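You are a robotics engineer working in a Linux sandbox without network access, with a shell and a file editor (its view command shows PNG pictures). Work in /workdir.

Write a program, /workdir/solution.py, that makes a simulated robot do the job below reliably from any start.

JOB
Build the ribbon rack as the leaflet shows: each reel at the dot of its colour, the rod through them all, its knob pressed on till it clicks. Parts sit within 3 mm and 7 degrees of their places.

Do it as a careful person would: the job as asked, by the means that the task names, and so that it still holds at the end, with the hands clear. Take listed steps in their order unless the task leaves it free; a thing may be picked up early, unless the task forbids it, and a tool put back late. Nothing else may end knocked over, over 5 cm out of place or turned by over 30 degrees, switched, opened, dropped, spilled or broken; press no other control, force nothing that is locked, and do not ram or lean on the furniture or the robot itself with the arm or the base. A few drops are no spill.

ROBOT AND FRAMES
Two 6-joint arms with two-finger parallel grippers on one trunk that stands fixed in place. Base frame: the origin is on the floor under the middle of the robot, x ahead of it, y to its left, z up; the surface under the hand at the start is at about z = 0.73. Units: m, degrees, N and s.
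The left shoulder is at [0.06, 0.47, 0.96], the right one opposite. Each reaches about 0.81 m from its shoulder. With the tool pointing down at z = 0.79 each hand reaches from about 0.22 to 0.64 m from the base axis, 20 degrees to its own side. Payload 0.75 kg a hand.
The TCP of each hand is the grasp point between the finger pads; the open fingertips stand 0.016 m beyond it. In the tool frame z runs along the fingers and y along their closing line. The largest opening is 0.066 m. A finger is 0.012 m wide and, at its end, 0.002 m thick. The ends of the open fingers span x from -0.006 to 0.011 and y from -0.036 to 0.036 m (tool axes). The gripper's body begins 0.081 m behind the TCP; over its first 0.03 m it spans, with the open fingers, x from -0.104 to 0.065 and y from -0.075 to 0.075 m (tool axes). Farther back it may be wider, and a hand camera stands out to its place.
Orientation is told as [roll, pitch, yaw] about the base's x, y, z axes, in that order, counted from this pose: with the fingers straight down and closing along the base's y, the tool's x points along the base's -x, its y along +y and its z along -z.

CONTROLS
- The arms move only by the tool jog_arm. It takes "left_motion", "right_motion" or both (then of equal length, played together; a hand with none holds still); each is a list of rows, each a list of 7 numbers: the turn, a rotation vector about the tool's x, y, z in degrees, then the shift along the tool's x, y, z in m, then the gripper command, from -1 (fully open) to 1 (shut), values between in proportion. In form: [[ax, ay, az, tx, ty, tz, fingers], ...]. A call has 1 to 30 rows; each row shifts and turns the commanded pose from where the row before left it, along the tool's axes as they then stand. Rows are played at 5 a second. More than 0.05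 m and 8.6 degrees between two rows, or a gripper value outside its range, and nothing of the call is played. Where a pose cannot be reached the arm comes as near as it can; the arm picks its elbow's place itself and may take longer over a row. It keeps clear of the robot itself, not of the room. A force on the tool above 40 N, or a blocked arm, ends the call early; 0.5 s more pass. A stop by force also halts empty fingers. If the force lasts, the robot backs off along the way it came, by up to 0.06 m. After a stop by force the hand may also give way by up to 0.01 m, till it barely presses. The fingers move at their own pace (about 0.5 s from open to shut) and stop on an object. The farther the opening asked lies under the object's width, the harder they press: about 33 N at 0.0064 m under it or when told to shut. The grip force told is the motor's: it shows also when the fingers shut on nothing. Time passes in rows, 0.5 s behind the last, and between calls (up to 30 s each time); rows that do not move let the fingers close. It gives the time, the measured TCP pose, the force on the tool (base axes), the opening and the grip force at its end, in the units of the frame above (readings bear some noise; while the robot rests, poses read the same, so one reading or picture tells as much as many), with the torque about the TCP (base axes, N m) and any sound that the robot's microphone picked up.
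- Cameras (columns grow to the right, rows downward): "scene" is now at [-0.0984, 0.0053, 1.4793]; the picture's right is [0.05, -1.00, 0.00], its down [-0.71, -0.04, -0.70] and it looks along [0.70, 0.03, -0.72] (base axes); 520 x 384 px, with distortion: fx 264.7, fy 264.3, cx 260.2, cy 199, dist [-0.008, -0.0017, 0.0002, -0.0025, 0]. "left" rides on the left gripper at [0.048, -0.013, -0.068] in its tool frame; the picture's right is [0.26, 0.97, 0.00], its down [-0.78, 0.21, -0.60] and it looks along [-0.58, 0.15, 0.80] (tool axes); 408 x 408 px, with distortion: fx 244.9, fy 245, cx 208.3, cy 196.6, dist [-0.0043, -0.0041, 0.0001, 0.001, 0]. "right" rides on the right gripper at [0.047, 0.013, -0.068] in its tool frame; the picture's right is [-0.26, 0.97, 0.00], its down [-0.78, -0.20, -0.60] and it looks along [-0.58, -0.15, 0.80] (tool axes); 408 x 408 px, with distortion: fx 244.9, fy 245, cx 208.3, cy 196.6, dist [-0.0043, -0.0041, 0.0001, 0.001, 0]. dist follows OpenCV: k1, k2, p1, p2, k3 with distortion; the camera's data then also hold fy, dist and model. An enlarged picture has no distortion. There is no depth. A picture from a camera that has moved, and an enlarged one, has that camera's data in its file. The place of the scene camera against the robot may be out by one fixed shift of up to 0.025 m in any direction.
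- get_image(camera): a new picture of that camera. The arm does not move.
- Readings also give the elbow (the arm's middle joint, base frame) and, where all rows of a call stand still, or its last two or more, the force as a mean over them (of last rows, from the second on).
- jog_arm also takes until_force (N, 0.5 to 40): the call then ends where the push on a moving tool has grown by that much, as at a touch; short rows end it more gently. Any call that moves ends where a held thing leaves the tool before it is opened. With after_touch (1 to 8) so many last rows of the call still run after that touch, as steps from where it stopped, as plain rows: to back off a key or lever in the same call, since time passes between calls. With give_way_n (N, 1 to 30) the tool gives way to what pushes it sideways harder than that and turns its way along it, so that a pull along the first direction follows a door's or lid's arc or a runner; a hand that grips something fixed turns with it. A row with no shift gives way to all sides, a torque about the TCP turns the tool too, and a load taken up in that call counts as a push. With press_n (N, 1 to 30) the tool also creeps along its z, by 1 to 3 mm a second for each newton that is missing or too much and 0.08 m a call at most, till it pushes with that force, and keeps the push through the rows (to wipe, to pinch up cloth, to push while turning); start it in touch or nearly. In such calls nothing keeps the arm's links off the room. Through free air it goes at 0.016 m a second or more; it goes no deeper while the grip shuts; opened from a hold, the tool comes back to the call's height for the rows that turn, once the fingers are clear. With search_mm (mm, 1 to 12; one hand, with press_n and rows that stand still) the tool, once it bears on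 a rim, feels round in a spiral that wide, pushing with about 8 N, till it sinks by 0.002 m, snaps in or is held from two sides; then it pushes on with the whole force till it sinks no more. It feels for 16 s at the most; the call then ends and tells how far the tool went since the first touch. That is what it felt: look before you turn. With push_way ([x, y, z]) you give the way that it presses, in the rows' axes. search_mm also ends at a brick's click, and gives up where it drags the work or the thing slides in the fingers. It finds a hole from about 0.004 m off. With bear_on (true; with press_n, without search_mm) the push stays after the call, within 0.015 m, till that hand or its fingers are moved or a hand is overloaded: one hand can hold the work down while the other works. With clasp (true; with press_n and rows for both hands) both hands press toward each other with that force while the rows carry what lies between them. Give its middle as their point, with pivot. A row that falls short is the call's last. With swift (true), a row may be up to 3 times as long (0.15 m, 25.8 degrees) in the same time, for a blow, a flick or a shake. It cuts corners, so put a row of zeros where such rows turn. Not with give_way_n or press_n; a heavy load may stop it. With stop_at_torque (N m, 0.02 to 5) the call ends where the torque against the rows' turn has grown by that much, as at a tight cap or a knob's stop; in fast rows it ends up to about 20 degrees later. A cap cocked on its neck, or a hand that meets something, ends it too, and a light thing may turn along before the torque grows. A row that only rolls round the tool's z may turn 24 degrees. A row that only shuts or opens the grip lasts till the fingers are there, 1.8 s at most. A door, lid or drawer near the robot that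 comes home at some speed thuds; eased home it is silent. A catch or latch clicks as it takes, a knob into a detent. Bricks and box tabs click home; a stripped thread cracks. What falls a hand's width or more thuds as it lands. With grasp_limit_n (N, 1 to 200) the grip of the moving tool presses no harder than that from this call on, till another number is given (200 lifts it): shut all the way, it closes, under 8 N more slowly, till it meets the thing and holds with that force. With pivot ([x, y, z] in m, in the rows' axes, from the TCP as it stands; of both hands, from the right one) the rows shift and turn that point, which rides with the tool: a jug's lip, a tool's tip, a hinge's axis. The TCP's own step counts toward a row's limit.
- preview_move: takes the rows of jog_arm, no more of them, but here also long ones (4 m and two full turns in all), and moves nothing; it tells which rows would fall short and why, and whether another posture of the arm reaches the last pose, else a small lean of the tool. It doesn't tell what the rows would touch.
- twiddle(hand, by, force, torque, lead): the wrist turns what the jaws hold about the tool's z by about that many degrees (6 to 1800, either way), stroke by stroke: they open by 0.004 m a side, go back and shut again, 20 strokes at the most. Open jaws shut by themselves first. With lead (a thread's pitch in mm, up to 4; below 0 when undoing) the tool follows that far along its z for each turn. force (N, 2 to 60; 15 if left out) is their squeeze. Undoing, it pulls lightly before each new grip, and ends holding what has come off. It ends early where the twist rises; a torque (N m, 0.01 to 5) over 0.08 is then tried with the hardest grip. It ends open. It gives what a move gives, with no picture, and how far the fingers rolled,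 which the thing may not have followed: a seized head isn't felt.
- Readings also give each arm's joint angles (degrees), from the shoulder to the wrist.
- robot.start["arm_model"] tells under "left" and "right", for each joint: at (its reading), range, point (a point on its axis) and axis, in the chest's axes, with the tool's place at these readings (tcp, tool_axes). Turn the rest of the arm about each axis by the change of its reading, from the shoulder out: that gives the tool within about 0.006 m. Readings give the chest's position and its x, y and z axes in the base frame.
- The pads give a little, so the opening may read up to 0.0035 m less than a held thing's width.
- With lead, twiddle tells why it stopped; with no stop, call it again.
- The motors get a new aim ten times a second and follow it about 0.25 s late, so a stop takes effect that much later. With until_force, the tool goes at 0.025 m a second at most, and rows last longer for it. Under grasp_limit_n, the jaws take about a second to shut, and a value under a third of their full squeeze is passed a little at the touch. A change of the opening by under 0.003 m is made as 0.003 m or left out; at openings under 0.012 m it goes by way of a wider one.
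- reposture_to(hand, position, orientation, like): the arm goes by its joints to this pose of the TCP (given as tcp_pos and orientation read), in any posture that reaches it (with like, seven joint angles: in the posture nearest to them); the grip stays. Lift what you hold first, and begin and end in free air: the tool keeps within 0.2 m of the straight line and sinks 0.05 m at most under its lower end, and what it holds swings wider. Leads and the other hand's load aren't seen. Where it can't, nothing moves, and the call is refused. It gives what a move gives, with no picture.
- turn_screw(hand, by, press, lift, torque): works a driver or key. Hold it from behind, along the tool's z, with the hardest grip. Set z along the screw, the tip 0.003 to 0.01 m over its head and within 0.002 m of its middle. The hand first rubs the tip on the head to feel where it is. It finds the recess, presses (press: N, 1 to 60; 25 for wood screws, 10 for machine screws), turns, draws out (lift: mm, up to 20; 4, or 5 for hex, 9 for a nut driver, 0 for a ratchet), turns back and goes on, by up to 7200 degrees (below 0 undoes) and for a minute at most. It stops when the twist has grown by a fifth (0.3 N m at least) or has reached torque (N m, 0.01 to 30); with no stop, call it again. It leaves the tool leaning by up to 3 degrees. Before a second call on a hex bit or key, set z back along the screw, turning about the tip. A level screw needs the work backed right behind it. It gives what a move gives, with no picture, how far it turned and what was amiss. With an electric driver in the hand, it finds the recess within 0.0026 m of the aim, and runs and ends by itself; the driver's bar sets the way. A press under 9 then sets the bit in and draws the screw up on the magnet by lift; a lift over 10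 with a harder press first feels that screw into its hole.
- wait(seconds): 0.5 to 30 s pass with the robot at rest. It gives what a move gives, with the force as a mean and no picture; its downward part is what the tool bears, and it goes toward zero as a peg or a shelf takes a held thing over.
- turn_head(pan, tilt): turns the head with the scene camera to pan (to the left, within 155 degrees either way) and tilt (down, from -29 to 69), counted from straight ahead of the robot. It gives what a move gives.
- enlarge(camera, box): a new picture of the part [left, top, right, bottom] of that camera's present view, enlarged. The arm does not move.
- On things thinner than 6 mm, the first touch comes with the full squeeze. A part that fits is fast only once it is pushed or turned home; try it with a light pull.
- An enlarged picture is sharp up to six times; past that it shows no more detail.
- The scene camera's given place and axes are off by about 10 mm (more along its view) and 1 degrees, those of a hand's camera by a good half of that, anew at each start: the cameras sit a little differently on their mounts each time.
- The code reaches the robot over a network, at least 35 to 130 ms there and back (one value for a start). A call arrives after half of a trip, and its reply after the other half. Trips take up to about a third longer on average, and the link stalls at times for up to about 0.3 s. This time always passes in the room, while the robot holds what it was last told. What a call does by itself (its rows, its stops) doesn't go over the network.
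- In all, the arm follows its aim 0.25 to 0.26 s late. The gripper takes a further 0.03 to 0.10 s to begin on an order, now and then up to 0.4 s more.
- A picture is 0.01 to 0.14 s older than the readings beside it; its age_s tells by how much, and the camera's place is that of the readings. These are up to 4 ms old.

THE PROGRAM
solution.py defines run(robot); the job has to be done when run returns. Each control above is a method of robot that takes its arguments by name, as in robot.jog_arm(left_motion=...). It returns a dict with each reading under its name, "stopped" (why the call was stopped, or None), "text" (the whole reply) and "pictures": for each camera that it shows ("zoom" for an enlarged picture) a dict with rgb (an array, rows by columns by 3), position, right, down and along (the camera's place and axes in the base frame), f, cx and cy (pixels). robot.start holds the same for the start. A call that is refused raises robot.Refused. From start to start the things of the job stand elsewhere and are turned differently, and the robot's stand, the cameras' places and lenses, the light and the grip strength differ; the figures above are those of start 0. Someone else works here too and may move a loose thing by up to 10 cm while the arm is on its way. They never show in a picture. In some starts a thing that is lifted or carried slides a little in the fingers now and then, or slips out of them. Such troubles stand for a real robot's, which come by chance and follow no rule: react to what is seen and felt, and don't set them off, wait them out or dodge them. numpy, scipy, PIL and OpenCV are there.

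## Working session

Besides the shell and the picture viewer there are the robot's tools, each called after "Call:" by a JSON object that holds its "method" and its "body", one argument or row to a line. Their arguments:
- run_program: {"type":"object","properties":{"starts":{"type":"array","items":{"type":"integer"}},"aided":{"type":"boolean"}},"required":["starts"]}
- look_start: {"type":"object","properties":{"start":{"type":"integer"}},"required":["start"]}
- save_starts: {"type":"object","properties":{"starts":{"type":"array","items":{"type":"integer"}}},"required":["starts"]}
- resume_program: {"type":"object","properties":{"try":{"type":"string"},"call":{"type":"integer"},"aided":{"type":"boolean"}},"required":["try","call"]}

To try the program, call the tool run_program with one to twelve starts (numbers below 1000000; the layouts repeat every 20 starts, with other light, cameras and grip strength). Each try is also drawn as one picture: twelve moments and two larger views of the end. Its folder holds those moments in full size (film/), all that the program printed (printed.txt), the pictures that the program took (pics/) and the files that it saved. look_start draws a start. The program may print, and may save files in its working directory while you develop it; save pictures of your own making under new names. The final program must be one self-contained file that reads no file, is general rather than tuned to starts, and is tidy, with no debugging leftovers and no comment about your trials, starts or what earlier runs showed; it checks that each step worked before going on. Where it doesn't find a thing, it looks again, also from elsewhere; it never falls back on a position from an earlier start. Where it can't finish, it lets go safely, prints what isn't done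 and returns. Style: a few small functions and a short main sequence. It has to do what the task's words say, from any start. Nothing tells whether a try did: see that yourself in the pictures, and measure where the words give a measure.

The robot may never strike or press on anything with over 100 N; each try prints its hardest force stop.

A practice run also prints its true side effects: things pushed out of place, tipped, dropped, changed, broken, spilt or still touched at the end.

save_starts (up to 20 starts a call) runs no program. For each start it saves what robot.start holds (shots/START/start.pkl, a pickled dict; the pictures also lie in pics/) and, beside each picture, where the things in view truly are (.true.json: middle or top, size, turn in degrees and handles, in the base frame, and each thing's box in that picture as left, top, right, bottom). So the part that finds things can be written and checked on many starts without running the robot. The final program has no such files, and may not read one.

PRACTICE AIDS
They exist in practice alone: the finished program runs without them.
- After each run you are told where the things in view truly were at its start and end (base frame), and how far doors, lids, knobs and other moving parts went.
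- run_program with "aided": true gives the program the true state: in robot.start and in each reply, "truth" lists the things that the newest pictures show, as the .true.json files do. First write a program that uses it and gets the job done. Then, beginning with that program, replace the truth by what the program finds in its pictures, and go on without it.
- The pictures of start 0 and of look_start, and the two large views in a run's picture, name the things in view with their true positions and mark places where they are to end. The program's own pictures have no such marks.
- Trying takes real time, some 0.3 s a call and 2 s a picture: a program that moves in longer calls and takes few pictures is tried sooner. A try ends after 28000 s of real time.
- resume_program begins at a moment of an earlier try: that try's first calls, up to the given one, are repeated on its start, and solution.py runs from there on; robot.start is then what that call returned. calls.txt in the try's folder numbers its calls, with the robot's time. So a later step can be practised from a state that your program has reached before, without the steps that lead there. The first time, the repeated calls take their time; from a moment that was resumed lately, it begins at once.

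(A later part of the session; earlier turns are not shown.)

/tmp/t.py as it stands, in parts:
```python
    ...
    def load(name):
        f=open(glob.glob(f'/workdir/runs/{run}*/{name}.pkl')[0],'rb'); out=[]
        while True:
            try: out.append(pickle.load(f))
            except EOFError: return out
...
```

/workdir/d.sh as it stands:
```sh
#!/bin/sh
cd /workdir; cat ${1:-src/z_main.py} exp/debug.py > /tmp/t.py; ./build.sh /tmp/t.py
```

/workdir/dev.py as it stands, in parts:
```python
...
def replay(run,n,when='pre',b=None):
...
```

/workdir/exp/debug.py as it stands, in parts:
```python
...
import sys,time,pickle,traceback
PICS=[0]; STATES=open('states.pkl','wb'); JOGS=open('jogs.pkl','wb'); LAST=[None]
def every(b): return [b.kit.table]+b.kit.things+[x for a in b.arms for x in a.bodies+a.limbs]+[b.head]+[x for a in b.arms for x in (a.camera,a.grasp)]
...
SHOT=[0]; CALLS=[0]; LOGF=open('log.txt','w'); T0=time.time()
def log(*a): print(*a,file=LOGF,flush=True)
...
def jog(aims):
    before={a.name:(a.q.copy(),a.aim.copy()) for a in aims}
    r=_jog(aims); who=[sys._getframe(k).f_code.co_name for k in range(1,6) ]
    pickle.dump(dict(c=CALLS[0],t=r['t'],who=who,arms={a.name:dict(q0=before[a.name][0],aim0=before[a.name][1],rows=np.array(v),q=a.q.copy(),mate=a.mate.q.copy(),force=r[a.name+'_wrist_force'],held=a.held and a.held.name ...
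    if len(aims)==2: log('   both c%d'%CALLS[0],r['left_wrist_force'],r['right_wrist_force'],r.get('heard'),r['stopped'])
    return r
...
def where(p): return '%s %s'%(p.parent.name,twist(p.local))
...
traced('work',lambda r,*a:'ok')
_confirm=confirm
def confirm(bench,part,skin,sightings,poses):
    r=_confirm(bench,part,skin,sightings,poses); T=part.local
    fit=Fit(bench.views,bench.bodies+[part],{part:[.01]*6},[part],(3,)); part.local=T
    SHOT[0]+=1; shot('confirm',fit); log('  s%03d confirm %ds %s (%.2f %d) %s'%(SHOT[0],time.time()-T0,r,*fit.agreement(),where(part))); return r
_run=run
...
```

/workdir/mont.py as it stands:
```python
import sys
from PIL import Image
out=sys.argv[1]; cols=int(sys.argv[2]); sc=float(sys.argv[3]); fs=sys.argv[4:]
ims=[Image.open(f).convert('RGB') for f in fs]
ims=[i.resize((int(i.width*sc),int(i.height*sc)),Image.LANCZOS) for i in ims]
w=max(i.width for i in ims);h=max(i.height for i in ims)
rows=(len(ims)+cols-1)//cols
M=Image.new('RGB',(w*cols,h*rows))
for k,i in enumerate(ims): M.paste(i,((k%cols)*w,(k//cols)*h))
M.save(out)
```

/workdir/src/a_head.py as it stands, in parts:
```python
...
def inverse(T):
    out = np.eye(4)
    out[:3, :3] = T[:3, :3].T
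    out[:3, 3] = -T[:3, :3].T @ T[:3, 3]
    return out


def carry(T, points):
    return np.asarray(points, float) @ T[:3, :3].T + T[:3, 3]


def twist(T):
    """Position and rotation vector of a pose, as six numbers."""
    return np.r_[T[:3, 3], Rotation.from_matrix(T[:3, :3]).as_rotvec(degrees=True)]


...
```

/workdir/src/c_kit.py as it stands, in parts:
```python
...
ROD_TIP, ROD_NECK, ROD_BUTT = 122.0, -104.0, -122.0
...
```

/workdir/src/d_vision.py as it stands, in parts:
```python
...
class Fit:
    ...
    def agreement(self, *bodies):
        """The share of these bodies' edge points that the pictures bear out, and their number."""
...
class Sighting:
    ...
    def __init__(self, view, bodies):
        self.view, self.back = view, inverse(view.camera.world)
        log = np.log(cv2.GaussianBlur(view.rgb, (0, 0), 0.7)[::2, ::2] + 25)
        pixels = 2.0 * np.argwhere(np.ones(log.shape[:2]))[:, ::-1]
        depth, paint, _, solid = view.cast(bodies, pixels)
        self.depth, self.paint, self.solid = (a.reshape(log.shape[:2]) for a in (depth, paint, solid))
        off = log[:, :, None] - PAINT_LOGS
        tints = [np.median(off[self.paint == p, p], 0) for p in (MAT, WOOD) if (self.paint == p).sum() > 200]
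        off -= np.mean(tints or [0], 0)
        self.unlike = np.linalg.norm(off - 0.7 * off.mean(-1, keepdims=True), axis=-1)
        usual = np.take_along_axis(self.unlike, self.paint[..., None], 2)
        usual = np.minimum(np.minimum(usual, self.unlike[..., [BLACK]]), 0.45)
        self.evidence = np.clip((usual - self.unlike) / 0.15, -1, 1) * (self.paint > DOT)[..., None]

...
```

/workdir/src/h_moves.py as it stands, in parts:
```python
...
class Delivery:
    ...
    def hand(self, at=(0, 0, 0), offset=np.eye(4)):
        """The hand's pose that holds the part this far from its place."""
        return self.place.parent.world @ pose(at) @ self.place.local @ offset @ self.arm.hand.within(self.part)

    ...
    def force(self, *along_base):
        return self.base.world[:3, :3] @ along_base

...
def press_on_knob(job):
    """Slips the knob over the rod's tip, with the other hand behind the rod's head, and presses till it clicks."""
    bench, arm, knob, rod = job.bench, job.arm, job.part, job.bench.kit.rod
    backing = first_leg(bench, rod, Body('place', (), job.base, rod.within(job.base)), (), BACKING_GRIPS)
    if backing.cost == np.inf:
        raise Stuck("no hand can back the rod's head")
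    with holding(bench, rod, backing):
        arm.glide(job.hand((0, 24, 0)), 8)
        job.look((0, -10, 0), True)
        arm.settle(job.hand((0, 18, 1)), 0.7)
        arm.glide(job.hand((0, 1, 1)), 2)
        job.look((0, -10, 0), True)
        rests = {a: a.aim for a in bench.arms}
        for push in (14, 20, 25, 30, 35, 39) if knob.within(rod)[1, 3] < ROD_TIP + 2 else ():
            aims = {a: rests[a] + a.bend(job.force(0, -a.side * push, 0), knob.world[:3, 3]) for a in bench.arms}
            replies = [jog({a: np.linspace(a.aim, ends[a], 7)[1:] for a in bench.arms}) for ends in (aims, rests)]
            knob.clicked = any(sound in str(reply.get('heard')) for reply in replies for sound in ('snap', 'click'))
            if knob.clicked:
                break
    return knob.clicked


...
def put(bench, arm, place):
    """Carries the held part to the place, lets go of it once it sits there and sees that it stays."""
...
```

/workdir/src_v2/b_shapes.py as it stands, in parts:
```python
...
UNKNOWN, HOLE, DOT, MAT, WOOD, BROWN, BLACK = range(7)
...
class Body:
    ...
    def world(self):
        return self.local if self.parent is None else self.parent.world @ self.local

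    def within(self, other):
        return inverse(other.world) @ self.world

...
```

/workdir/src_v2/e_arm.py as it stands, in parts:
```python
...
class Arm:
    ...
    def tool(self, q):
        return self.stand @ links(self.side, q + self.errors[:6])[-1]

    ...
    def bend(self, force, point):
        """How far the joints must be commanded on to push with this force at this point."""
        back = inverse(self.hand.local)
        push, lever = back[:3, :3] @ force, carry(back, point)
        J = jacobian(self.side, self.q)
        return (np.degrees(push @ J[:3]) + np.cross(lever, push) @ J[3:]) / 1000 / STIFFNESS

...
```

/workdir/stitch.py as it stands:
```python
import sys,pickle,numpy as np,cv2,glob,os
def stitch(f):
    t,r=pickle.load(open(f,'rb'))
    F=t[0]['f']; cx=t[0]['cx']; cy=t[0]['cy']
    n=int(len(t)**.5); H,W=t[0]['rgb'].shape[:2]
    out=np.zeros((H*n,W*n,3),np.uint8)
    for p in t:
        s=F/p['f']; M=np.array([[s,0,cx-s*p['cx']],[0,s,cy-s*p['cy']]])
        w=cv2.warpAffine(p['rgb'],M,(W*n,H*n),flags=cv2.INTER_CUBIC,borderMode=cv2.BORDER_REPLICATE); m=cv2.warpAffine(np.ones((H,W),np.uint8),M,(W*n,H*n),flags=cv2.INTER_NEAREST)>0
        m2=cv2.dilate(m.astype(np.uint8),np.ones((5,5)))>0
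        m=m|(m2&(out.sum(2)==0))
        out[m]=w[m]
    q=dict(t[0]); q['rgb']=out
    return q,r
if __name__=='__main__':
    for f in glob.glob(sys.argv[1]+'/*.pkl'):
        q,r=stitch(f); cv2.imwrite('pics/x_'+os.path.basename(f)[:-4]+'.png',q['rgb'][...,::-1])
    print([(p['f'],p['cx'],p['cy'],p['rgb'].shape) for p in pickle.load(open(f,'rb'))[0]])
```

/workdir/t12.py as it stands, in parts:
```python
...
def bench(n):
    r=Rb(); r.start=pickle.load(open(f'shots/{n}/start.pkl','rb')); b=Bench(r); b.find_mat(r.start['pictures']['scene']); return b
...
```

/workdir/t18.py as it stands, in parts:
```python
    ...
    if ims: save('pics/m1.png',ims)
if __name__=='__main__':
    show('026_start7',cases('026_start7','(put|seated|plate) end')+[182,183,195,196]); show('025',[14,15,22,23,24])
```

```bash
cd /workdir; cut -c1-260 runs/028_start5/log.txt
```

```text
PUSH 25 6 0
   both c5 [0.4, 23.3, 1.2] [-0.4, -24.6, 0.6] None None
  t 984.6 [array([ 7.4, -0.2, -0.7,  3.1,  0.6,  0.2]), array([ 7.6, -0.2, -0.5,  2.0,  0.9,  0.1])]
   TEXT 6 stopped in row 1 (right hand): the arm was blocked; the commanded pose is now the measured one
   both c6 [0.1, 0.9, 0.7] [-1.3, -1.1, 0.7] None stopped in row 1 (right hand): the arm was blocked; the commanded pose is now the measured one
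  t 985.3
  s001 c7 push l 0.83 | hand 0.4/0.3 | grasp 0.4/0.3 (0.69 48) | base 0.1/0.0 (1.00 143)
  base [62.2 20.2  0.0  0.0 -0.0 -1.1]
PUSH 28 6 0
   TEXT 8 stopped in row 6 (left hand): the arm was blocked; the commanded pose is now the measured one
   both c8 [-0.4, 0.5, -0.1] [-0.7, 1.0, -0.1] None stopped in row 6 (left hand): the arm was blocked; the commanded pose is now the measured one
  t 988.7 [array([0.0, 0.0, 0.0, 0.0, 0.0, 0.0]), array([0.0, 0.0, 0.0, 0.0, 0.0, 0.0])]
   both c9 [0.4, -0.5, 0.9] [0.5, 0.0, -1.4] None None
  t 989.9
  s002 c10 push l 0.80 | hand 0.4/0.2 | grasp 0.2/0.2 (0.69 48) | base 0.3/0.1 (1.00 139)
  base [62.1 19.9  0.0  0.0 -0.0 -1.2]
PUSH 31 6 0
   TEXT 11 stopped in row 6 (right hand): the arm was blocked; the commanded pose is now the measured one
   both c11 [-0.9, 0.1, -0.2] [0.6, 0.8, -0.7] None stopped in row 6 (right hand): the arm was blocked; the commanded pose is now the measured one
  t 993.1 [array([0.0, 0.0, 0.0, 0.0, 0.0, 0.0]), array([0.0, 0.0, 0.0, 0.0, 0.0, 0.0])]
   both c12 [-0.7, -0.9, 0.4] [0.8, 2.2, -0.6] None None
  t 994.3
  s003 c13 push l 0.79 | hand 0.4/0.1 | grasp 0.0/0.1 (0.69 49) | base 0.1/0.1 (0.99 138)
  base [62.1 19.9  0.0  0.0 -0.0 -1.3]
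PUSH 31 3 0
   TEXT 14 stopped in row 3 (right hand): the arm was blocked; the commanded pose is now the measured one
   both c14 [0.4, 0.7, 0.5] [-0.6, 0.3, -0.3] None stopped in row 3 (right hand): the arm was blocked; the commanded pose is now the measured one
  t 996.9 [array([0.0, 0.0, 0.0, 0.0, 0.0, 0.0]), array([0.0, 0.0, 0.0, 0.0, 0.0, 0.0])]
   both c15 [0.5, -0.4, 2.0] [0.5, 3.0, -1.5] None None
  t 998.2
  s004 c16 push l 0.76 | hand 0.1/0.1 | grasp 0.1/0.2 (0.67 48) | base 0.2/0.1 (1.00 143)
  base [61.9 19.7  0.0  0.0 -0.0 -1.3]
PUSH 35 3 0
   TEXT 17 stopped in row 3 (left hand): the arm was blocked; the commanded pose is now the measured one
   both c17 [0.0, 0.9, 1.1] [2.3, 1.5, -0.6] None stopped in row 3 (left hand): the arm was blocked; the commanded pose is now the measured one
  t 1000.7 [array([0.0, 0.0, 0.0, 0.0, 0.0, 0.0]), array([0.0, 0.0, 0.0, 0.0, 0.0, 0.0])]
   both c18 [-0.9, -1.1, 1.8] [0.6, 3.4, -0.8] None None
  t 1002.0
  s005 c19 push l 0.80 | hand 0.1/0.1 | grasp 0.0/0.1 (0.63 38) | base 0.1/0.0 (1.00 135)
  base [61.9 19.6  0.0  0.0 -0.0 -1.3]
PUSH 39 3 0
   TEXT 20 stopped in row 3 (left hand): the arm was blocked; the commanded pose is now the measured one
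   both c20 [0.1, 0.8, 1.0] [1.1, 0.9, -0.3] None stopped in row 3 (left hand): the arm was blocked; the commanded pose is now the measured one
  t 1004.6 [array([0.0, 0.0, 0.0, 0.0, 0.0, 0.0]), array([0.0, 0.0, 0.0, 0.0, 0.0, 0.0])]
   both c21 [-0.8, -1.5, 2.5] [1.1, 4.3, -0.7] None None
  t 1005.8
  s006 c22 push l 0.78 | hand 0.1/0.2 | grasp 0.1/0.1 (0.63 35) | base 0.4/0.1 (1.00 133)
  base [61.6 19.4  0.0  0.0 -0.0 -1.5]
PUSH 39 4 0
   TEXT 23 stopped in row 4 (left hand): the arm was blocked; the commanded pose is now the measured one
   both c23 [-0.8, 1.1, 0.0] [0.6, 1.4, -0.6] None stopped in row 4 (left hand): the arm was blocked; the commanded pose is now the measured one
  t 1008.4 [array([0.0, 0.0, 0.0, 0.0, 0.0, 0.0]), array([0.0, 0.0, 0.0, 0.0, 0.0, 0.0])]
   both c24 [-0.6, -2.0, 1.1] [0.7, 5.5, -0.3] None None
  t 1009.6
  s007 c25 push l 0.77 | hand 0.1/0.1 | grasp 0.0/0.1 (0.61 33) | base 0.1/0.0 (1.00 131)
  base [61.7 19.4  0.0  0.0 -0.0 -1.4]
plan c29 1107s rail cost 6.5 left tilt 14 across 12 at [  -0.0 -105.9   14.0] -> base [50.0  0.0 48.0  0.0  0.0  0.0]
  s008 c32 grasp r 0.83 | hand 0.3/0.1 | base 0.8/0.3 (0.97 159)
  s009 c33 grasp l 0.85 | hand 1.5/0.3 | rail 0.3/0.0 (1.00 91) | base 0.2/0.0 (0.88 104)
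  s010 c35 grasp l 0.89 | hand 0.2/0.2 | rail 0.3/0.1 (0.99 79) | base 0.0/0.0 (1.00 34)
grasp c39 1120s rail open 11.0 grip err [-0.4  0.1 -0.3  0.2  0.1  0.2]
  s011 c40 take l 0.89 | hand 0.1/0.0 | rail 1.4/0.5 (0.92 53) | base 0.2/0.0 (1.00 17)
  s012 c46 attempt l 0.71 | hand 1.5/0.4 | grasp 1.2/1.2 (0.96 139) | base 0.3/0.1 (0.78 224) miss [ 0.7  1.9 53.4 -0.1 -0.8  0.7]
  s013 c49 lower_rail l 0.73 | hand 0.9/1.1 | grasp 0.1/1.4 (0.93 224) | base 0.3/0.0 (0.99 140) miss [ 0.2 -1.0 21.7 -0.0  1.3 -0.0]
  s014 c57 lower_rail l 0.77 | hand 0.8/0.7 | grasp 0.2/1.1 (0.79 174) | base 0.0/0.0 (0.99 172) miss [-1.6  0.5 10.0  0.2  1.2  0.1]
  s015 c64 seated l 0.72 | hand 0.7/0.7 | grasp 0.2/0.6 (0.57 188) | base 0.2/0.0 (1.00 105) miss [-0.4 -0.8 -0.3  0.3  0.5  0.3]
  s016 c68 put l 0.72 | hand 0.5/0.3 | rail 1.0/1.1 (0.67 291) | base 0.3/0.0 (0.99 151)
put c68 1188s [('rail', array([-1.2, -0.4,  0.1,  0.0,  1.6,  0.1]))] base [62.2 20.2 -1.2]
plan c68 1189s rail cost 4.5 right tilt 14 across 12 at [-0.0 -0.9 14.0] -> base [-50.0   0.0  48.0   0.0   0.0   0.0]
  s017 c71 grasp l 0.85 | hand 0.6/0.1 | base 0.1/0.1 (0.97 139)
  s018 c72 grasp r 0.92 | hand 1.7/0.2 | rail 0.3/0.1 (1.00 108) | base 0.3/0.0 (0.88 64)
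  s019 c74 grasp r 0.93 | hand 0.3/0.1 | rail 0.4/0.1 (1.00 117) | base 0.1/0.0 (1.00 27)
grasp c81 1203s rail open 10.6 grip err [-1.1 -0.5 -0.0  0.2  0.2 -0.5]
  s020 c82 take r 0.92 | hand 0.4/0.1 | rail 1.0/0.3 (0.99 104) | base 0.1/0.0 (1.00 5)
  s021 c88 attempt r 0.83 | hand 0.7/0.1 | grasp 0.6/0.3 (0.96 351) | base 0.4/0.1 (0.97 464) miss [-1.7  0.4 53.1 -0.6  0.3  0.5]
  s022 c91 lower_rail r 0.79 | hand 0.9/0.1 | grasp 0.3/0.3 (0.86 217) | base 0.1/0.1 (0.96 281) miss [-1.3  0.8 19.4  0.1 -0.2 -0.2]
  s023 c99 lower_rail r 0.77 | hand 1.0/0.1 | grasp 0.4/0.3 (0.82 215) | base 0.0/0.0 (0.96 281) miss [-0.3  0.8 17.1  0.1  0.3  0.1]
  s024 c106 seated r 0.73 | hand 0.3/0.1 | grasp 0.2/0.5 (0.80 212) | base 0.1/0.1 (0.93 208) miss [-0.1  3.3 10.8  0.1 -0.4  0.3]
  s025 c110 attempt r 0.83 | hand 2.6/0.3 | grasp 0.6/0.4 (0.93 353) | base 0.1/0.1 (0.97 455) miss [-1.2  1.2 50.9 -0.2 -0.2  0.3]
  s026 c113 lower_rail r 0.78 | hand 2.3/0.3 | grasp 0.5/0.3 (0.82 211) | base 0.1/0.1 (0.97 280) miss [-0.5  0.6 19.6  0.1  0.3 -0.2]
  s027 c121 lower_rail r 0.76 | hand 0.2/0.1 | grasp 0.1/0.4 (0.82 211) | base 0.0/0.0 (0.96 293) miss [ 0.1  0.1 14.4  0.1  0.3 -0.1]
  s028 c126 seated r 0.74 | hand 0.2/0.1 | grasp 0.3/0.2 (0.80 216) | base 0.1/0.1 (0.95 263) miss [ 0.6  0.4 -0.4  0.1 -0.0 -0.2]
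  s029 c130 put r 0.77 | hand 0.3/0.0 | rail 0.5/0.7 (0.80 266) | base 0.1/0.0 (0.98 332)
put c130 1318s [('rail', array([ 1.0,  0.6, -0.1, -0.0,  0.6, -0.1]))] base [62.2 20.1 -1.1]
  s030 c135 inspect r 0.93 | hand 0.7/0.1 | base 0.2/0.0 (0.95 99)
  s031 c138 inspect l 0.88 | hand 0.8/0.1 | base 0.2/0.0 (0.96 427) | knob 0.8/0.1 (0.96 54) | rail 0.8/0.1 (0.96 99) | rail 0.6/0.3 (0.88 340)
inspect c138 1330s ok
work c138 1330s ok
END c140 1333s
```

View /workdir/runs/028_start5/film.png

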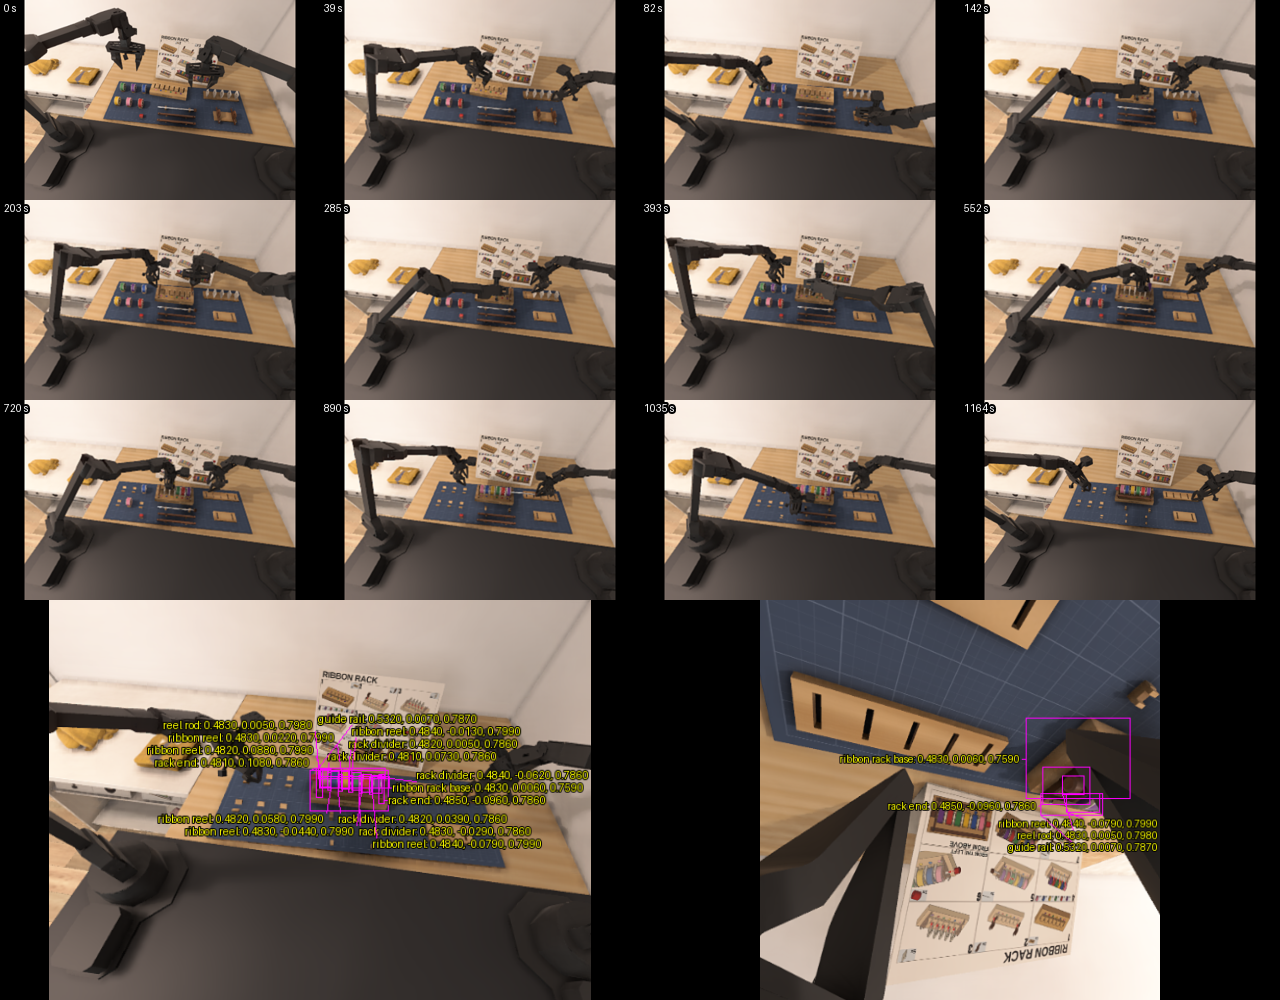

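```bash
cd /workdir && python3 - <<'E'
p='src/h_moves.py'; s=open(p).read()
old=s[s.index("        rests = {a: a.aim for a in bench.arms}"):s.index("    return knob.clicked")]
new='''        for push in (14, 19, 24, 30, 35, 39) if knob.within(rod)[1, 3] < ROD_TIP + 2 else ():
            rests = {a: a.aim for a in bench.arms}
            bends = {a: a.bend(job.force(0, -a.side * push, 0), knob.world[:3, 3]) for a in bench.arms}
            replies = [jog({a: rests[a] + np.outer((0.31, 0.62, 1), bends[a]) for a in bench.arms}),
                       jog({a: np.linspace(a.aim, rests[a], 4)[1:] for a in bench.arms})]
            knob.clicked = any(sound in str(reply.get('heard')) for reply in replies for sound in ('snap', 'click'))
            if knob.clicked:
                break
'''
s=s.replace(old,new); open(p,'w').write(s)
p='src/d_vision.py'; s=open(p).read()
s=s.replace("* (self.paint > DOT)[..., None]","* known[..., None]")
s=s.replace("        self.evidence = np.clip(","        known = (self.paint > DOT) & (self.paint != BLACK)\n        self.evidence = np.clip(")
open(p,'w').write(s)
p='exp/debug.py'; s=open(p).read()
s=s.replace("_confirm=confirm\n","""def truth(name):
    return [(t.get('name'),t.get('middle'),t.get('turn')) for t in LAST[0] or () if name in str(t.get('name'))]
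_confirm=confirm
""")
s=s.replace("*fit.agreement(),where(part))); return r","*fit.agreement(),where(part)),carry(part.world,part.middle)); pickle.dump(dict(n=SHOT[0],truth=LAST[0],part=every(bench).index(part),ok=r,local=part.local),FINDS); FINDS.flush(); return r")
s=s.replace("LAST=[None]","LAST=[None]; FINDS=open('finds.pkl','wb')")
open(p,'w').write(s)
E
./d.sh; cat shots/0/pics/*scene.true.json | head -c 900; cat > sum.sh <<'E'
#!/bin/sh
# compact summary of a debug log
for r in "$@"; do echo "== $r"; cat /workdir/runs/$r*/printed.txt; awk '
/^plan/{pl=pl" "substr($4,1,3)substr($7,1,1); n++} /^  s.* attempt /{a++} /^put/{if(a>1)pl=pl"*"a; a=0}
/^!!|TEXT|^END|^locate|^set_aside|False|confirm|Traceback|Error/{if(pl!="")print "  ",pl; pl=""; print substr($0,1,170)} /both/{b=$0} /^put.*knob/{print substr(b,1,90)}' /workdir/runs/$r*/log.txt; done
E
chmod +x sum.sh; ./sum.sh 028
```

```text
{"time_s": 0.0, "things": [{"name": "ribbon rack base", "centre": [0.581, 0.029, 0.759], "size": [0.25, 0.124, 0.04], "yaw": -94.0, "tilt": 0, "foot_top_z": [0.739, 0.778], "box": [226, 180, 297, 215]}, {"name": "rack end", "centre": [0.402, -0.253, 0.766], "size": [0.006, 0.116, 0.054], "yaw": -90.0, "tilt": 0, "foot_top_z": [0.739, 0.793], "box": [343, 224, 352, 257]}, {"name": "rack end", "centre": [0.401, -0.343, 0.766], "size": [0.006, 0.116, 0.054], "yaw": -90.0, "tilt": 0, "foot_top_z": [0.739, 0.793], "box": [370, 225, 382, 258]}, {"name": "rack divider", "centre": [0.567, -0.204, 0.766], "size": [0.006, 0.044, 0.054], "yaw": -90.0, "tilt": 0, "foot_top_z": [0.739, 0.793]}, {"name": "rack divider", "centre": [0.567, -0.252, 0.766], "size": [0.006, 0.044, 0.054], "yaw": -90.0, "tilt": 0, "foot_top_z": [0.739, 0.793], "box": [338, 195, 343, 208]}, {"name": "rack divider", "centre":==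 028
   TEXT 6 stopped in row 1 (right hand): the arm was blocked; the commanded pose is now the measured one
   TEXT 8 stopped in row 6 (left hand): the arm was blocked; the commanded pose is now the measured one
   TEXT 11 stopped in row 6 (right hand): the arm was blocked; the commanded pose is now the measured one
   TEXT 14 stopped in row 3 (right hand): the arm was blocked; the commanded pose is now the measured one
   TEXT 17 stopped in row 3 (left hand): the arm was blocked; the commanded pose is now the measured one
   TEXT 20 stopped in row 3 (left hand): the arm was blocked; the commanded pose is now the measured one
   TEXT 23 stopped in row 4 (left hand): the arm was blocked; the commanded pose is now the measured one
    rail rair*2
END c140 1333s
```

Call:
{"method": "run_program", "body": {
  "starts": [21],
  "aided": true
}}

```text
start 21: the program ran to its end; ended at 1225 s after 931 calls; force stops 0; side effects: none; picture: runs/029_start21/film.png
truly, at the start (base frame, m): ribbon rack base middle [0.501, 0.017, 0.759], turned 76.0 degrees; rack end middle [0.346, -0.265, 0.766], turned -90.0 degrees; rack end middle [0.346, -0.355, 0.766], turned -90.0 degrees; rack divider middle [0.51, -0.214, 0.766], turned -90.0 degrees; rack divider middle [0.511, -0.262, 0.766], turned -90.0 degrees; rack divider middle [0.511, -0.31, 0.766], turned -90.0 degrees; rack divider middle [0.511, -0.358, 0.766], turned -90.0 degrees; rack divider middle [0.511, -0.406, 0.766], turned -90.0 degrees; ribbon reel middle [0.373, 0.29, 0.767], turned 0.0 degrees; ribbon reel middle [0.498, 0.216, 0.767], turned 0.0 degrees; ribbon reel middle [0.373, 0.365, 0.767], turned 0.0 degrees; ribbon reel middle [0.498, 0.366, 0.767], turned 0.0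 degrees; ribbon reel middle [0.373, 0.215, 0.767], turned 0.0 degrees; ribbon reel middle [0.498, 0.291, 0.767], turned 0.0 degrees; reel rod middle [0.364, -0.016, 0.755], turned -180.0 degrees; guide rail middle [0.317, -0.015, 0.75], turned -90.0 degrees
truly, at the end (base frame, m): ribbon rack base middle [0.462, -0.008, 0.759], turned 90.0 degrees; rack end middle [0.462, 0.094, 0.786], turned -90.0 degrees; rack end middle [0.462, -0.11, 0.786], turned -90.0 degrees; rack divider middle [0.462, 0.06, 0.786], turned -90.0 degrees; rack divider middle [0.462, 0.026, 0.786], turned -90.0 degrees; rack divider middle [0.462, -0.008, 0.786], turned -90.0 degrees; rack divider middle [0.462, -0.042, 0.786], turned -90.0 degrees; rack divider middle [0.462, -0.076, 0.786], turned -90.0 degrees; ribbon reel middle [0.461, -0.093, 0.799], turned 0.0 degrees; ribbon reel middle [0.461, -0.026, 0.799], turned 0.0 degrees; ribbon reel middle [0.463, 0.076, 0.799], turned 180.0 degrees; ribbon reel middle [0.463, 0.042, 0.799], turned 0.0 degrees; ribbon reel middle [0.463, -0.06, 0.799], turned 0.0 degrees; ribbon reel middle [0.463, 0.009, 0.799], turned 0.0 degrees; reel rod middle [0.463, -0.01, 0.798], turned 180.0 degrees; guide rail middle [0.513, -0.008, 0.787], turned -90.0 degrees
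Stopped: no hand can bring the rail to its place. Not in place: 1 x rail
```

Call:
{"method": "run_program", "body": {
  "starts": [26],
  "aided": true
}}

```text
start 26: the program ran to its end; ended at 1066 s after 888 calls; force stops 0; side effects: none; picture: runs/030_start26/film.png
truly, at the start (base frame, m): ribbon rack base middle [0.488, -0.016, 0.759], turned -87.0 degrees; rack end middle [0.351, -0.306, 0.766], turned -91.0 degrees; rack end middle [0.349, -0.396, 0.766], turned -91.0 degrees; rack divider middle [0.517, -0.259, 0.766], turned -91.0 degrees; rack divider middle [0.516, -0.307, 0.766], turned -91.0 degrees; rack divider middle [0.515, -0.355, 0.766], turned -91.0 degrees; rack divider middle [0.514, -0.403, 0.766], turned -91.0 degrees; rack divider middle [0.513, -0.451, 0.766], turned -91.0 degrees; ribbon reel middle [0.39, 0.249, 0.767], turned -1.0 degrees; ribbon reel middle [0.513, 0.172, 0.767], turned -1.0 degrees; ribbon reel middle [0.391, 0.324, 0.767], turned -1.0 degrees; ribbon reel middle [0.516, 0.322, 0.767], turned -1.0 degrees; ribbon reel middle [0.388, 0.174, 0.767], turned -1.0 degrees; ribbon reel middle [0.515, 0.247, 0.767], turned -1.0 degrees; reel rod middle [0.374, -0.057, 0.755], turned 179.0 degrees; guide rail middle [0.327, -0.055, 0.75], turned -91.0 degrees
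truly, at the end (base frame, m): ribbon rack base middle [0.479, -0.045, 0.759], turned -90.0 degrees; rack end middle [0.479, 0.057, 0.786], turned 90.0 degrees; rack end middle [0.479, -0.146, 0.786], turned -90.0 degrees; rack divider middle [0.479, 0.023, 0.786], turned -90.0 degrees; rack divider middle [0.479, -0.011, 0.786], turned -90.0 degrees; rack divider middle [0.479, -0.045, 0.786], turned -90.0 degrees; rack divider middle [0.479, -0.079, 0.786], turned -90.0 degrees; rack divider middle [0.479, -0.113, 0.786], turned -90.0 degrees; ribbon reel middle [0.479, 0.04, 0.799], turned 0.0 degrees; ribbon reel middle [0.48, 0.004, 0.799], turned 0.0 degrees; ribbon reel middle [0.478, -0.027, 0.799], turned 0.0 degrees; ribbon reel middle [0.48, -0.062, 0.799], turned 0.0 degrees; ribbon reel middle [0.479, -0.095, 0.799], turned 0.0 degrees; ribbon reel middle [0.479, -0.129, 0.799], turned 0.0 degrees; reel rod middle [0.479, -0.047, 0.798], turned -180.0 degrees; guide rail middle [0.528, -0.045, 0.787], turned -90.0 degrees
```

```bash
cd /workdir; ./sum.sh 029 030; ls -la --time-style=full-iso runs/029*/log.txt runs/030*/log.txt
```

```text
== 029
Stopped: no hand can bring the rail to its place. Not in place: 1 x rail
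    endr endl endr divr*2 divl divr divr divr divr
!! put c380 629s Missing base
find_base c383 638s False [47.3  6.6 -0.3]
find_base c386 646s False [47.3  6.6 -0.3]
find_base c389 654s False [47.3  6.6 -0.3]
   *2
set_aside c409 689s ok
    divr reel*2 reel reel*2 reel reel reel rodr knol
   TEXT 835 heard: snap
   both c836 [1.1, -0.3, 1.1] [-0.8, 0.5, 2.6] None None
    rair*2 rail
!! grasp c916 1600s Missing rail
  s210 confirm 1617s True (0.98 503) mat [-137.0    0.4   12.7  126.6    4.1 -124.2] [273.8  -9.5 751.7]
locate_part c929 1617s rail mat [-137.0    0.4   12.7  126.6    4.1 -124.2] world middle [273.8  -9.5 751.7]
!! plan c929 1618s Stuck no hand can bring the rail to its place
!! plan c929 1618s Stuck no hand can bring the rail to its place
!! plan c929 1619s Stuck no hand can bring the rail to its place
!! plan c929 1619s Stuck no hand can bring the rail to its place
!! work c929 1619s Stuck no hand can bring the rail to its place
END c931 1626s
== 030
    endr endl endr divr divr divr divr divr reel reer reel reer reel reel reel reel rodr knol
   TEXT 769 heard: snap | stopped in row 3 (left hand): the arm was blocked; the commanded pose is now the measured one
   both c770 [-1.6, 0.0, 1.7] [-1.3, 0.4, 2.7] None None
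    rair rair*2
END c888 1417s
-rw-r--r-- 1 agent agent 29002 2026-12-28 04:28:05.885485575 +0000 runs/029_start21/log.txt
-rw-r--r-- 1 agent agent 28121 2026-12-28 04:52:41.530168149 +0000 runs/030_start26/log.txt
```

```bash
cd /workdir && head -30 runs/029_start21/log.txt | cut -c1-200; python3 - <<'E'
import json,glob
for n in range(20):
    for f in sorted(glob.glob(f'/workdir/shots/{n}/pics/*.true.json')):
        t=[x for x in json.load(open(f))['things'] if 'base' in x['name']]
        if t: print(n,t[0]['centre'],t[0]['yaw']); break
E
python3 mont.py pics/m1.png 2 0.7 $(ls runs/029_start21/s0*name_colours*)
```

```text
find_mat c5 3s True [410.7 -10.5  -0.3]
find_base c6 5s True [ 85.7  31.4 -14.5]
calibrate c8 8s True [ 52.5  -9.3 -78.0]
  s001 c9 survey l 0.97 | hand 4.6/4.0
  s002 c11 survey l 0.91 | hand 3.1/0.5
  s003 c13 survey l 0.94 | hand 0.3/0.1
calibrate c15 19s True [ 42.4  17.6 -67.0]
  s004 c16 survey r 0.98 | hand 13.6/4.4
  s005 c18 survey r 0.82 | hand 1.7/0.3
  s006 c20 survey r 0.95 | hand 0.7/0.1
find_base c21 30s True [ 86.0  31.4 -14.5]
  s007 c24 name_colours l 0.97 | hand 0.8/0.3 | base 0.4/0.1 (1.00 87)
name_colours c24 34s ['red', 'pink', 'yellow', 'blue', 'purple', 'green']
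  s008 c27 name_colours l 0.91 | hand 1.5/0.3 | base 0.1/0.1 (0.97 389)
  s009 c30 name_colours l 0.92 | hand 0.8/0.2 | base 0.1/0.0 (0.93 541)
name_colours c30 42s ['pink', 'red', 'blue', 'purple', 'green', 'yellow']
  s010 c33 grasp r 0.82 | hand 0.7/0.2 | base 0.3/0.0 (0.63 226)
  s011 c34 grasp l 0.74 | hand 0.2/0.3 | base 0.3/0.0 (0.67 415)
  s012 c36 grasp l 0.74 | hand 0.4/0.1 | base 0.0/0.0 (0.70 383)
grasp c41 54s base open 21.8 grip err [-0.6 -0.4  0.5  0.3  0.0 -0.5]
find_base c47 74s True [48.4  6.4 -0.4]
plan c47 75s end cost 7.8 right tilt 35 across 6 at [-6.9  0.0 44.7] -> base [ 0.0  0.0 20.0  0.0  0.0  0.0]
  s013 c50 grasp l 0.86 | hand 1.0/0.2 | base 0.3/0.1 (0.70 263)
  s014 c51 grasp r 0.94 | hand 0.6/0.2 | end 0.2/0.2 (0.75 60) | base 0.3/0.0 (1.00 37)
  s015 c53 grasp r 0.94 | hand 0.6/0.2 | end 0.4/0.3 (0.80 81) | base 0.0/0.0 (1.00 11)
grasp c58 88s end open 5.3 grip err [-0.7  0.1 -1.1 -0.4 -0.2 -0.6]
  s016 c59 take r 0.87 | hand 0.3/0.1 | end 0.5/1.1 (0.65 65) | base 0.0/0.0 (0.00 0)
  s017 c65 attempt r 0.84 | hand 0.8/0.2 | grasp 0.6/0.4 (0.90 248) | base 0.4/0.0 (0.78 1017) miss [-0.3 -3.1 62.5 -0.5 -0.1 -0.4]
  s018 c68 lower_plate r 0.80 | hand 0.2/0.2 | grasp 0.2/0.3 (0.76 327) | base 0.1/0.0 (0.76 585) miss [ 4.5  0.8 21.6  6.6 -6.6 -0.3]
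  s019 c77 seated r 0.75 | hand 0.1/0.0 | grasp 0.2/0.3 (0.72 261) | base 0.0/0.0 (0.71 671) miss [ 0.3 -0.1 -0.0  0.5  0.2 -0.2]
0 [0.581, 0.029, 0.759] -94.0
1 [0.501, 0.017, 0.759] 76.0
2 [0.479, -0.001, 0.759] -89.0
3 [0.547, -0.148, 0.759] 88.0
4 [0.443, 0.025, 0.759] -99.0
5 [0.524, 0.048, 0.759] -94.0
6 [0.488, -0.016, 0.759] -87.0
7 [0.479, -0.061, 0.759] -90.0
8 [0.53, -0.01, 0.759] -90.0
9 [0.542, 0.099, 0.759] -74.0
10 [0.479, -0.012, 0.759] -89.0
11 [0.531, -0.115, 0.759] -91.0
12 [0.504, 0.026, 0.759] -103.0
13 [0.525, -0.049, 0.759] -89.0
14 [0.505, 0.017, 0.759] -93.0
15 [0.553, -0.004, 0.759] -87.0
16 [0.478, -0.038, 0.759] -89.0
17 [0.487, 0.054, 0.759] -89.0
18 [0.482, -0.003, 0.759] -90.0
19 [0.549, 0.09, 0.759] 102.0
```

View /workdir/pics/m1.png

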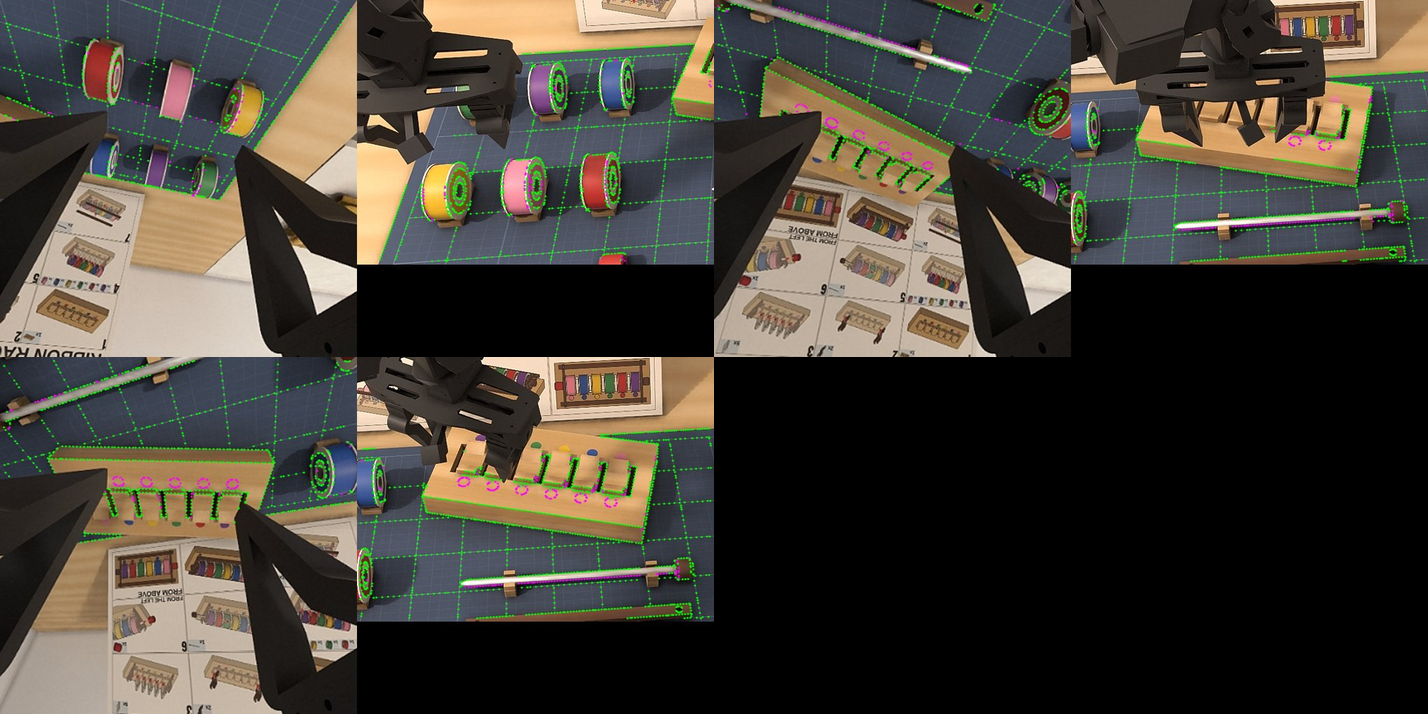

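```bash
cd /workdir && awk '/^put.*knob/,/locate_part/' runs/029_start21/log.txt | cut -c1-200; python3 mont.py pics/m1.png 3 0.8 runs/029_start21/s19[89]* runs/029_start21/s20[0-2]* 
```

```text
put c842 1469s [('knob', array([ 0.8,  0.3,  0.2, -0.1,  0.0,  0.2]))] base [47.3  6.6 -0.4]
plan c842 1470s rail cost 5.8 right tilt 14 across 12 at [  -0.0 -105.9   14.0] -> base [50.0  0.0 48.0  0.0  0.0  0.0]
  s191 c845 grasp l 0.86 | hand 0.7/0.1 | base 0.0/0.0 (0.71 153)
  s192 c846 grasp r 0.75 | hand 0.9/0.3 | rail 0.6/0.4 (0.99 98) | base 0.3/0.0 (0.69 108)
  s193 c848 grasp r 0.88 | hand 0.5/0.2 | rail 0.2/0.1 (0.92 59) | base 0.1/0.0 (1.00 46)
grasp c852 1483s rail open 11.2 grip err [ 0.5  1.2 -0.3 -0.4  0.2 -0.2]
  s194 c853 take r 0.89 | hand 0.3/0.1 | rail 0.8/0.2 (1.00 20) | base 0.2/0.0 (0.97 30)
  s195 c859 attempt r 0.78 | hand 0.7/0.2 | grasp 1.2/0.7 (0.97 183) | base 0.4/0.1 (0.61 319) miss [ 1.9 -2.3 51.1 -0.4  0.9 -0.8]
  s196 c862 lower_rail r 0.79 | hand 0.9/0.1 | grasp 0.5/0.6 (0.81 174) | base 0.0/0.0 (0.92 115) miss [-0.7 -0.3 21.4 -0.7  0.7 -0.3]
  s197 c868 lower_rail r 0.81 | hand 0.5/0.1 | grasp 0.2/0.2 (0.78 174) | base 0.0/0.0 (0.95 132) miss [ 0.3 -0.0 15.6 -0.0 -0.1  0.2]
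  s198 c875 seated r 0.80 | hand 0.6/0.2 | grasp 0.5/1.9 (0.65 184) | base 0.0/0.0 (1.00 72) miss [ 0.2  0.6  3.6  2.0 -0.0  0.3]
  s199 c879 attempt r 0.78 | hand 0.8/0.2 | grasp 0.4/1.0 (0.93 253) | base 0.1/0.1 (0.62 313) miss [-1.6 -1.4 51.9  0.6  0.4  0.5]
  s200 c882 lower_rail r 0.81 | hand 1.0/0.2 | grasp 0.6/0.8 (0.91 172) | base 0.1/0.1 (0.93 116) miss [-1.6  2.0 24.8  0.6 -0.8  0.5]
  s201 c890 lower_rail r 0.83 | hand 0.4/0.1 | grasp 0.5/0.4 (0.91 170) | base 0.0/0.0 (0.94 140) miss [ 0.4 -1.4 14.6 -0.1  0.4  0.0]
  s202 c897 seated r 0.81 | hand 0.3/0.2 | grasp 0.6/1.3 (0.67 178) | base 0.0/0.0 (1.00 75) miss [ 2.2  0.5 -1.7 -1.1  0.0 -0.7]
  s203 c901 put r 0.78 | hand 0.7/0.3 | rail 0.4/0.8 (0.69 254) | base 0.1/0.0 (0.96 70)
put c901 1569s [('rail', array([ 2.0,  0.8, -1.6, -0.9,  0.8, -0.5]))] base [47.3  6.5 -0.4]
plan c901 1569s rail cost 4.1 left tilt 14 across 12 at [ -0.0 -40.9  14.0] -> base [-50.0   0.0  48.0   0.0   0.0   0.0]
  s204 c904 grasp r 0.73 | hand 0.6/0.1 | base 0.3/0.0 (0.58 126)
  s205 c905 grasp l 0.90 | hand 1.7/0.1 | rail 0.2/0.2 (1.00 115) | base 0.7/0.0 (0.67 51)
  s206 c907 grasp l 0.95 | hand 0.4/0.1 | rail 0.1/0.1 (1.00 104) | base 0.1/0.0 (1.00 22)
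!! grasp c916 1600s Missing rail
  s207 c921 locate_part r 0.76 | hand 0.9/0.1
```

```bash
cd /workdir && python3 mont.py pics/m2.png 1 0.9 runs/029_start21/s210*; python3 -c "
import pickle
f=pickle.load(open('runs/029_start21/finds.pkl','rb')); print([t for t in f['truth'] if 'rail' in t['name'] or 'knob' in t['name']])"
```

```text
[{'name': 'guide rail', 'centre': [0.513, -0.008, 0.787], 'size': [0.228, 0.012, 0.008], 'yaw': -90.0, 'tilt': 0, 'foot_top_z': [0.783, 0.791]}]
```

View /workdir/pics/m2.png

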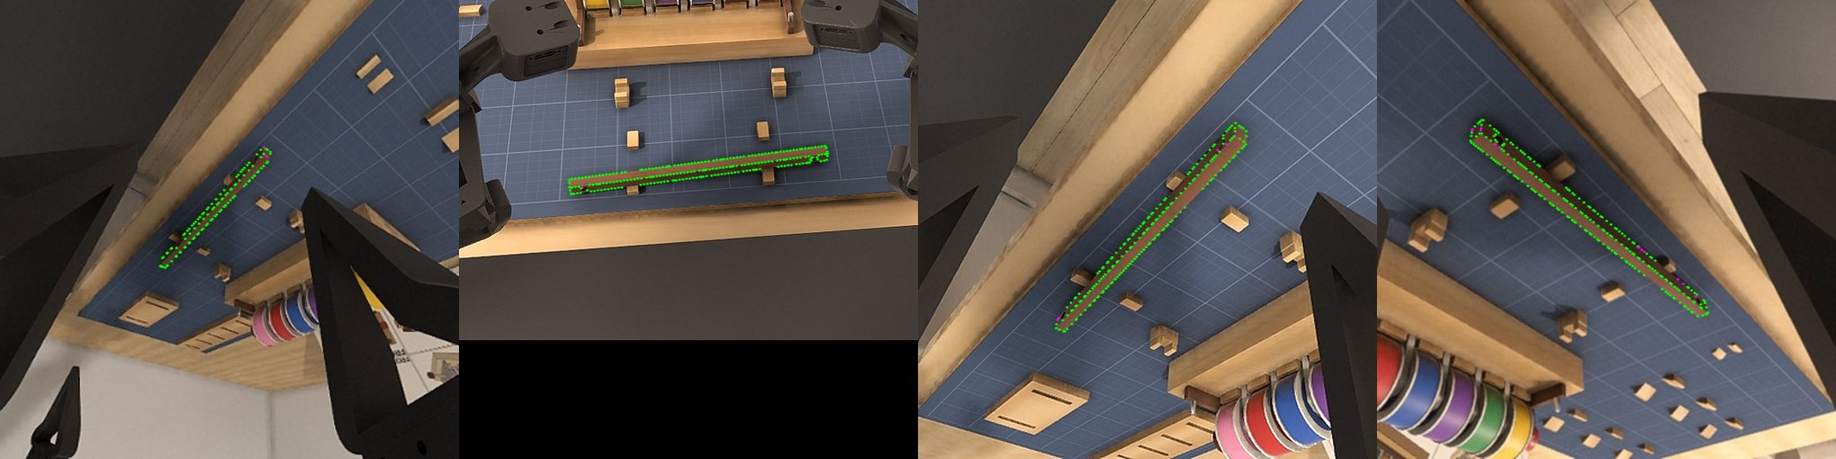

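```bash
cd /workdir && cat > t26.py <<'E'
from dev import *
def jogs(run):
    f=open(glob.glob(f'runs/{run}*/jogs.pkl')[0],'rb'); J=[]
    while True:
        try: J.append(pickle.load(f))
        except EOFError: return J
if __name__=='__main__':
    b,arm,free,s=replay('029',206,'post'); rail=b.kit.rails[1]
    print(twist(rail.local), twist(arm.hand.within(rail)))
    for j in jogs('029'):
        if 905<=j['c']<=917:
            for n,a in j['arms'].items():
                T=arm.tool(a['q']); print(j['c'],j['who'][2:5],len(a['rows']),'tip in rail',carry(inverse(rail.world)@T,(2.8,0,16)),'yaxis',(inverse(rail.world)@T)[:3,1],'open',a['opening'],'lag',a['rows'][-1]-a['q'],a['force'])
    print(a['q'])
E
python3 t26.py; python3 mont.py pics/m1.png 3 1.0 runs/029_start21/s206* runs/029_start21/s194* runs/029_start21/s203*
```

```text
[-141.79    0.04   10.71   -0.12   -0.33   -0.02] [  2.53  49.38  40.04 119.18 119.62 -14.9 ]
906 ['glide', 'grasp', 'g'] 5 tip in rail [ 2.44 46.73 24.87] yaxis [1.   0.   0.01] open 17.9 lag [ 0.33  0.62  0.34  1.23 -0.04 -1.12] [-1.2, -1.0, 0.7]
908 ['glide', 'settle', 'grasp'] 2 tip in rail [ 1.89 46.74 22.87] yaxis [1.   0.   0.01] open 17.9 lag [ 0.43  0.57  0.48  0.83 -0.3  -0.75] [-0.8, 1.2, 0.3]
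909 ['glide', 'settle', 'grasp'] 2 tip in rail [ 0.2  44.78 22.88] yaxis [ 1.   -0.    0.01] open 17.9 lag [ 0.15 -0.32  0.54  0.78 -0.08 -0.69] [0.5, -1.4, -0.6]
910 ['glide', 'grasp', 'g'] 6 tip in rail [ 4.64 35.11  6.75] yaxis [1.   0.   0.02] open 18.2 lag [ 0.45  1.39  0.12  0.87 -0.45 -0.71] [-3.5, 7.4, 13.7]
911 ['glide', 'settle', 'grasp'] 3 tip in rail [ 4.45 34.93  6.76] yaxis [ 1.   -0.    0.02] open 17.9 lag [ 0.44  1.5   0.65  0.61  0.01 -0.38] [-1.9, 6.3, 18.0]
912 ['glide', 'settle', 'grasp'] 3 tip in rail [ 4.47 34.8   6.75] yaxis [1.   0.   0.01] open 17.9 lag [ 0.59  1.48  0.63 -0.08  0.22  0.25] [0.6, 4.1, 16.2]
913 ['glide', 'settle', 'grasp'] 3 tip in rail [ 4.56 34.82  6.74] yaxis [1.   0.   0.01] open 17.9 lag [ 0.59  1.44  0.73 -0.17  0.07  0.17] [-0.1, 3.2, 17.4]
914 ['grasp', 'g', 'take'] 2 tip in rail [-2.73 32.93  6.46] yaxis [ 1.   -0.01  0.01] open 0.0 lag [-0.2   1.44  0.73 -0.26 -0.33  0.14] [-1.5, 3.2, 15.5]
915 ['let_go', 'grasp', 'g'] 2 tip in rail [-0.45 39.43 -5.53] yaxis [ 1. -0.  0.] open 17.9 lag [ 0.23  0.25  0.23  0.11  0.59 -0.03] [1.0, -0.5, 0.6]
916 ['glide', 'let_go', 'grasp'] 7 tip in rail [-2.19 48.07 20.21] yaxis [ 1.   -0.01  0.  ] open 17.9 lag [-0.47 -1.27  0.24 -0.11  0.64  0.33] [1.0, -2.1, -1.9]
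917 ['glide', 'lift', 'rise'] 6 tip in rail [-2.68 49.16 35.59] yaxis [ 1.   -0.01  0.  ] open 21.0 lag [-0.28 -0.7  -0.51 -0.08 -0.02  0.22] [-0.4, 0.3, -2.1]
[ 61.18  30.81  98.69  11.9   38.16 -34.24]
```

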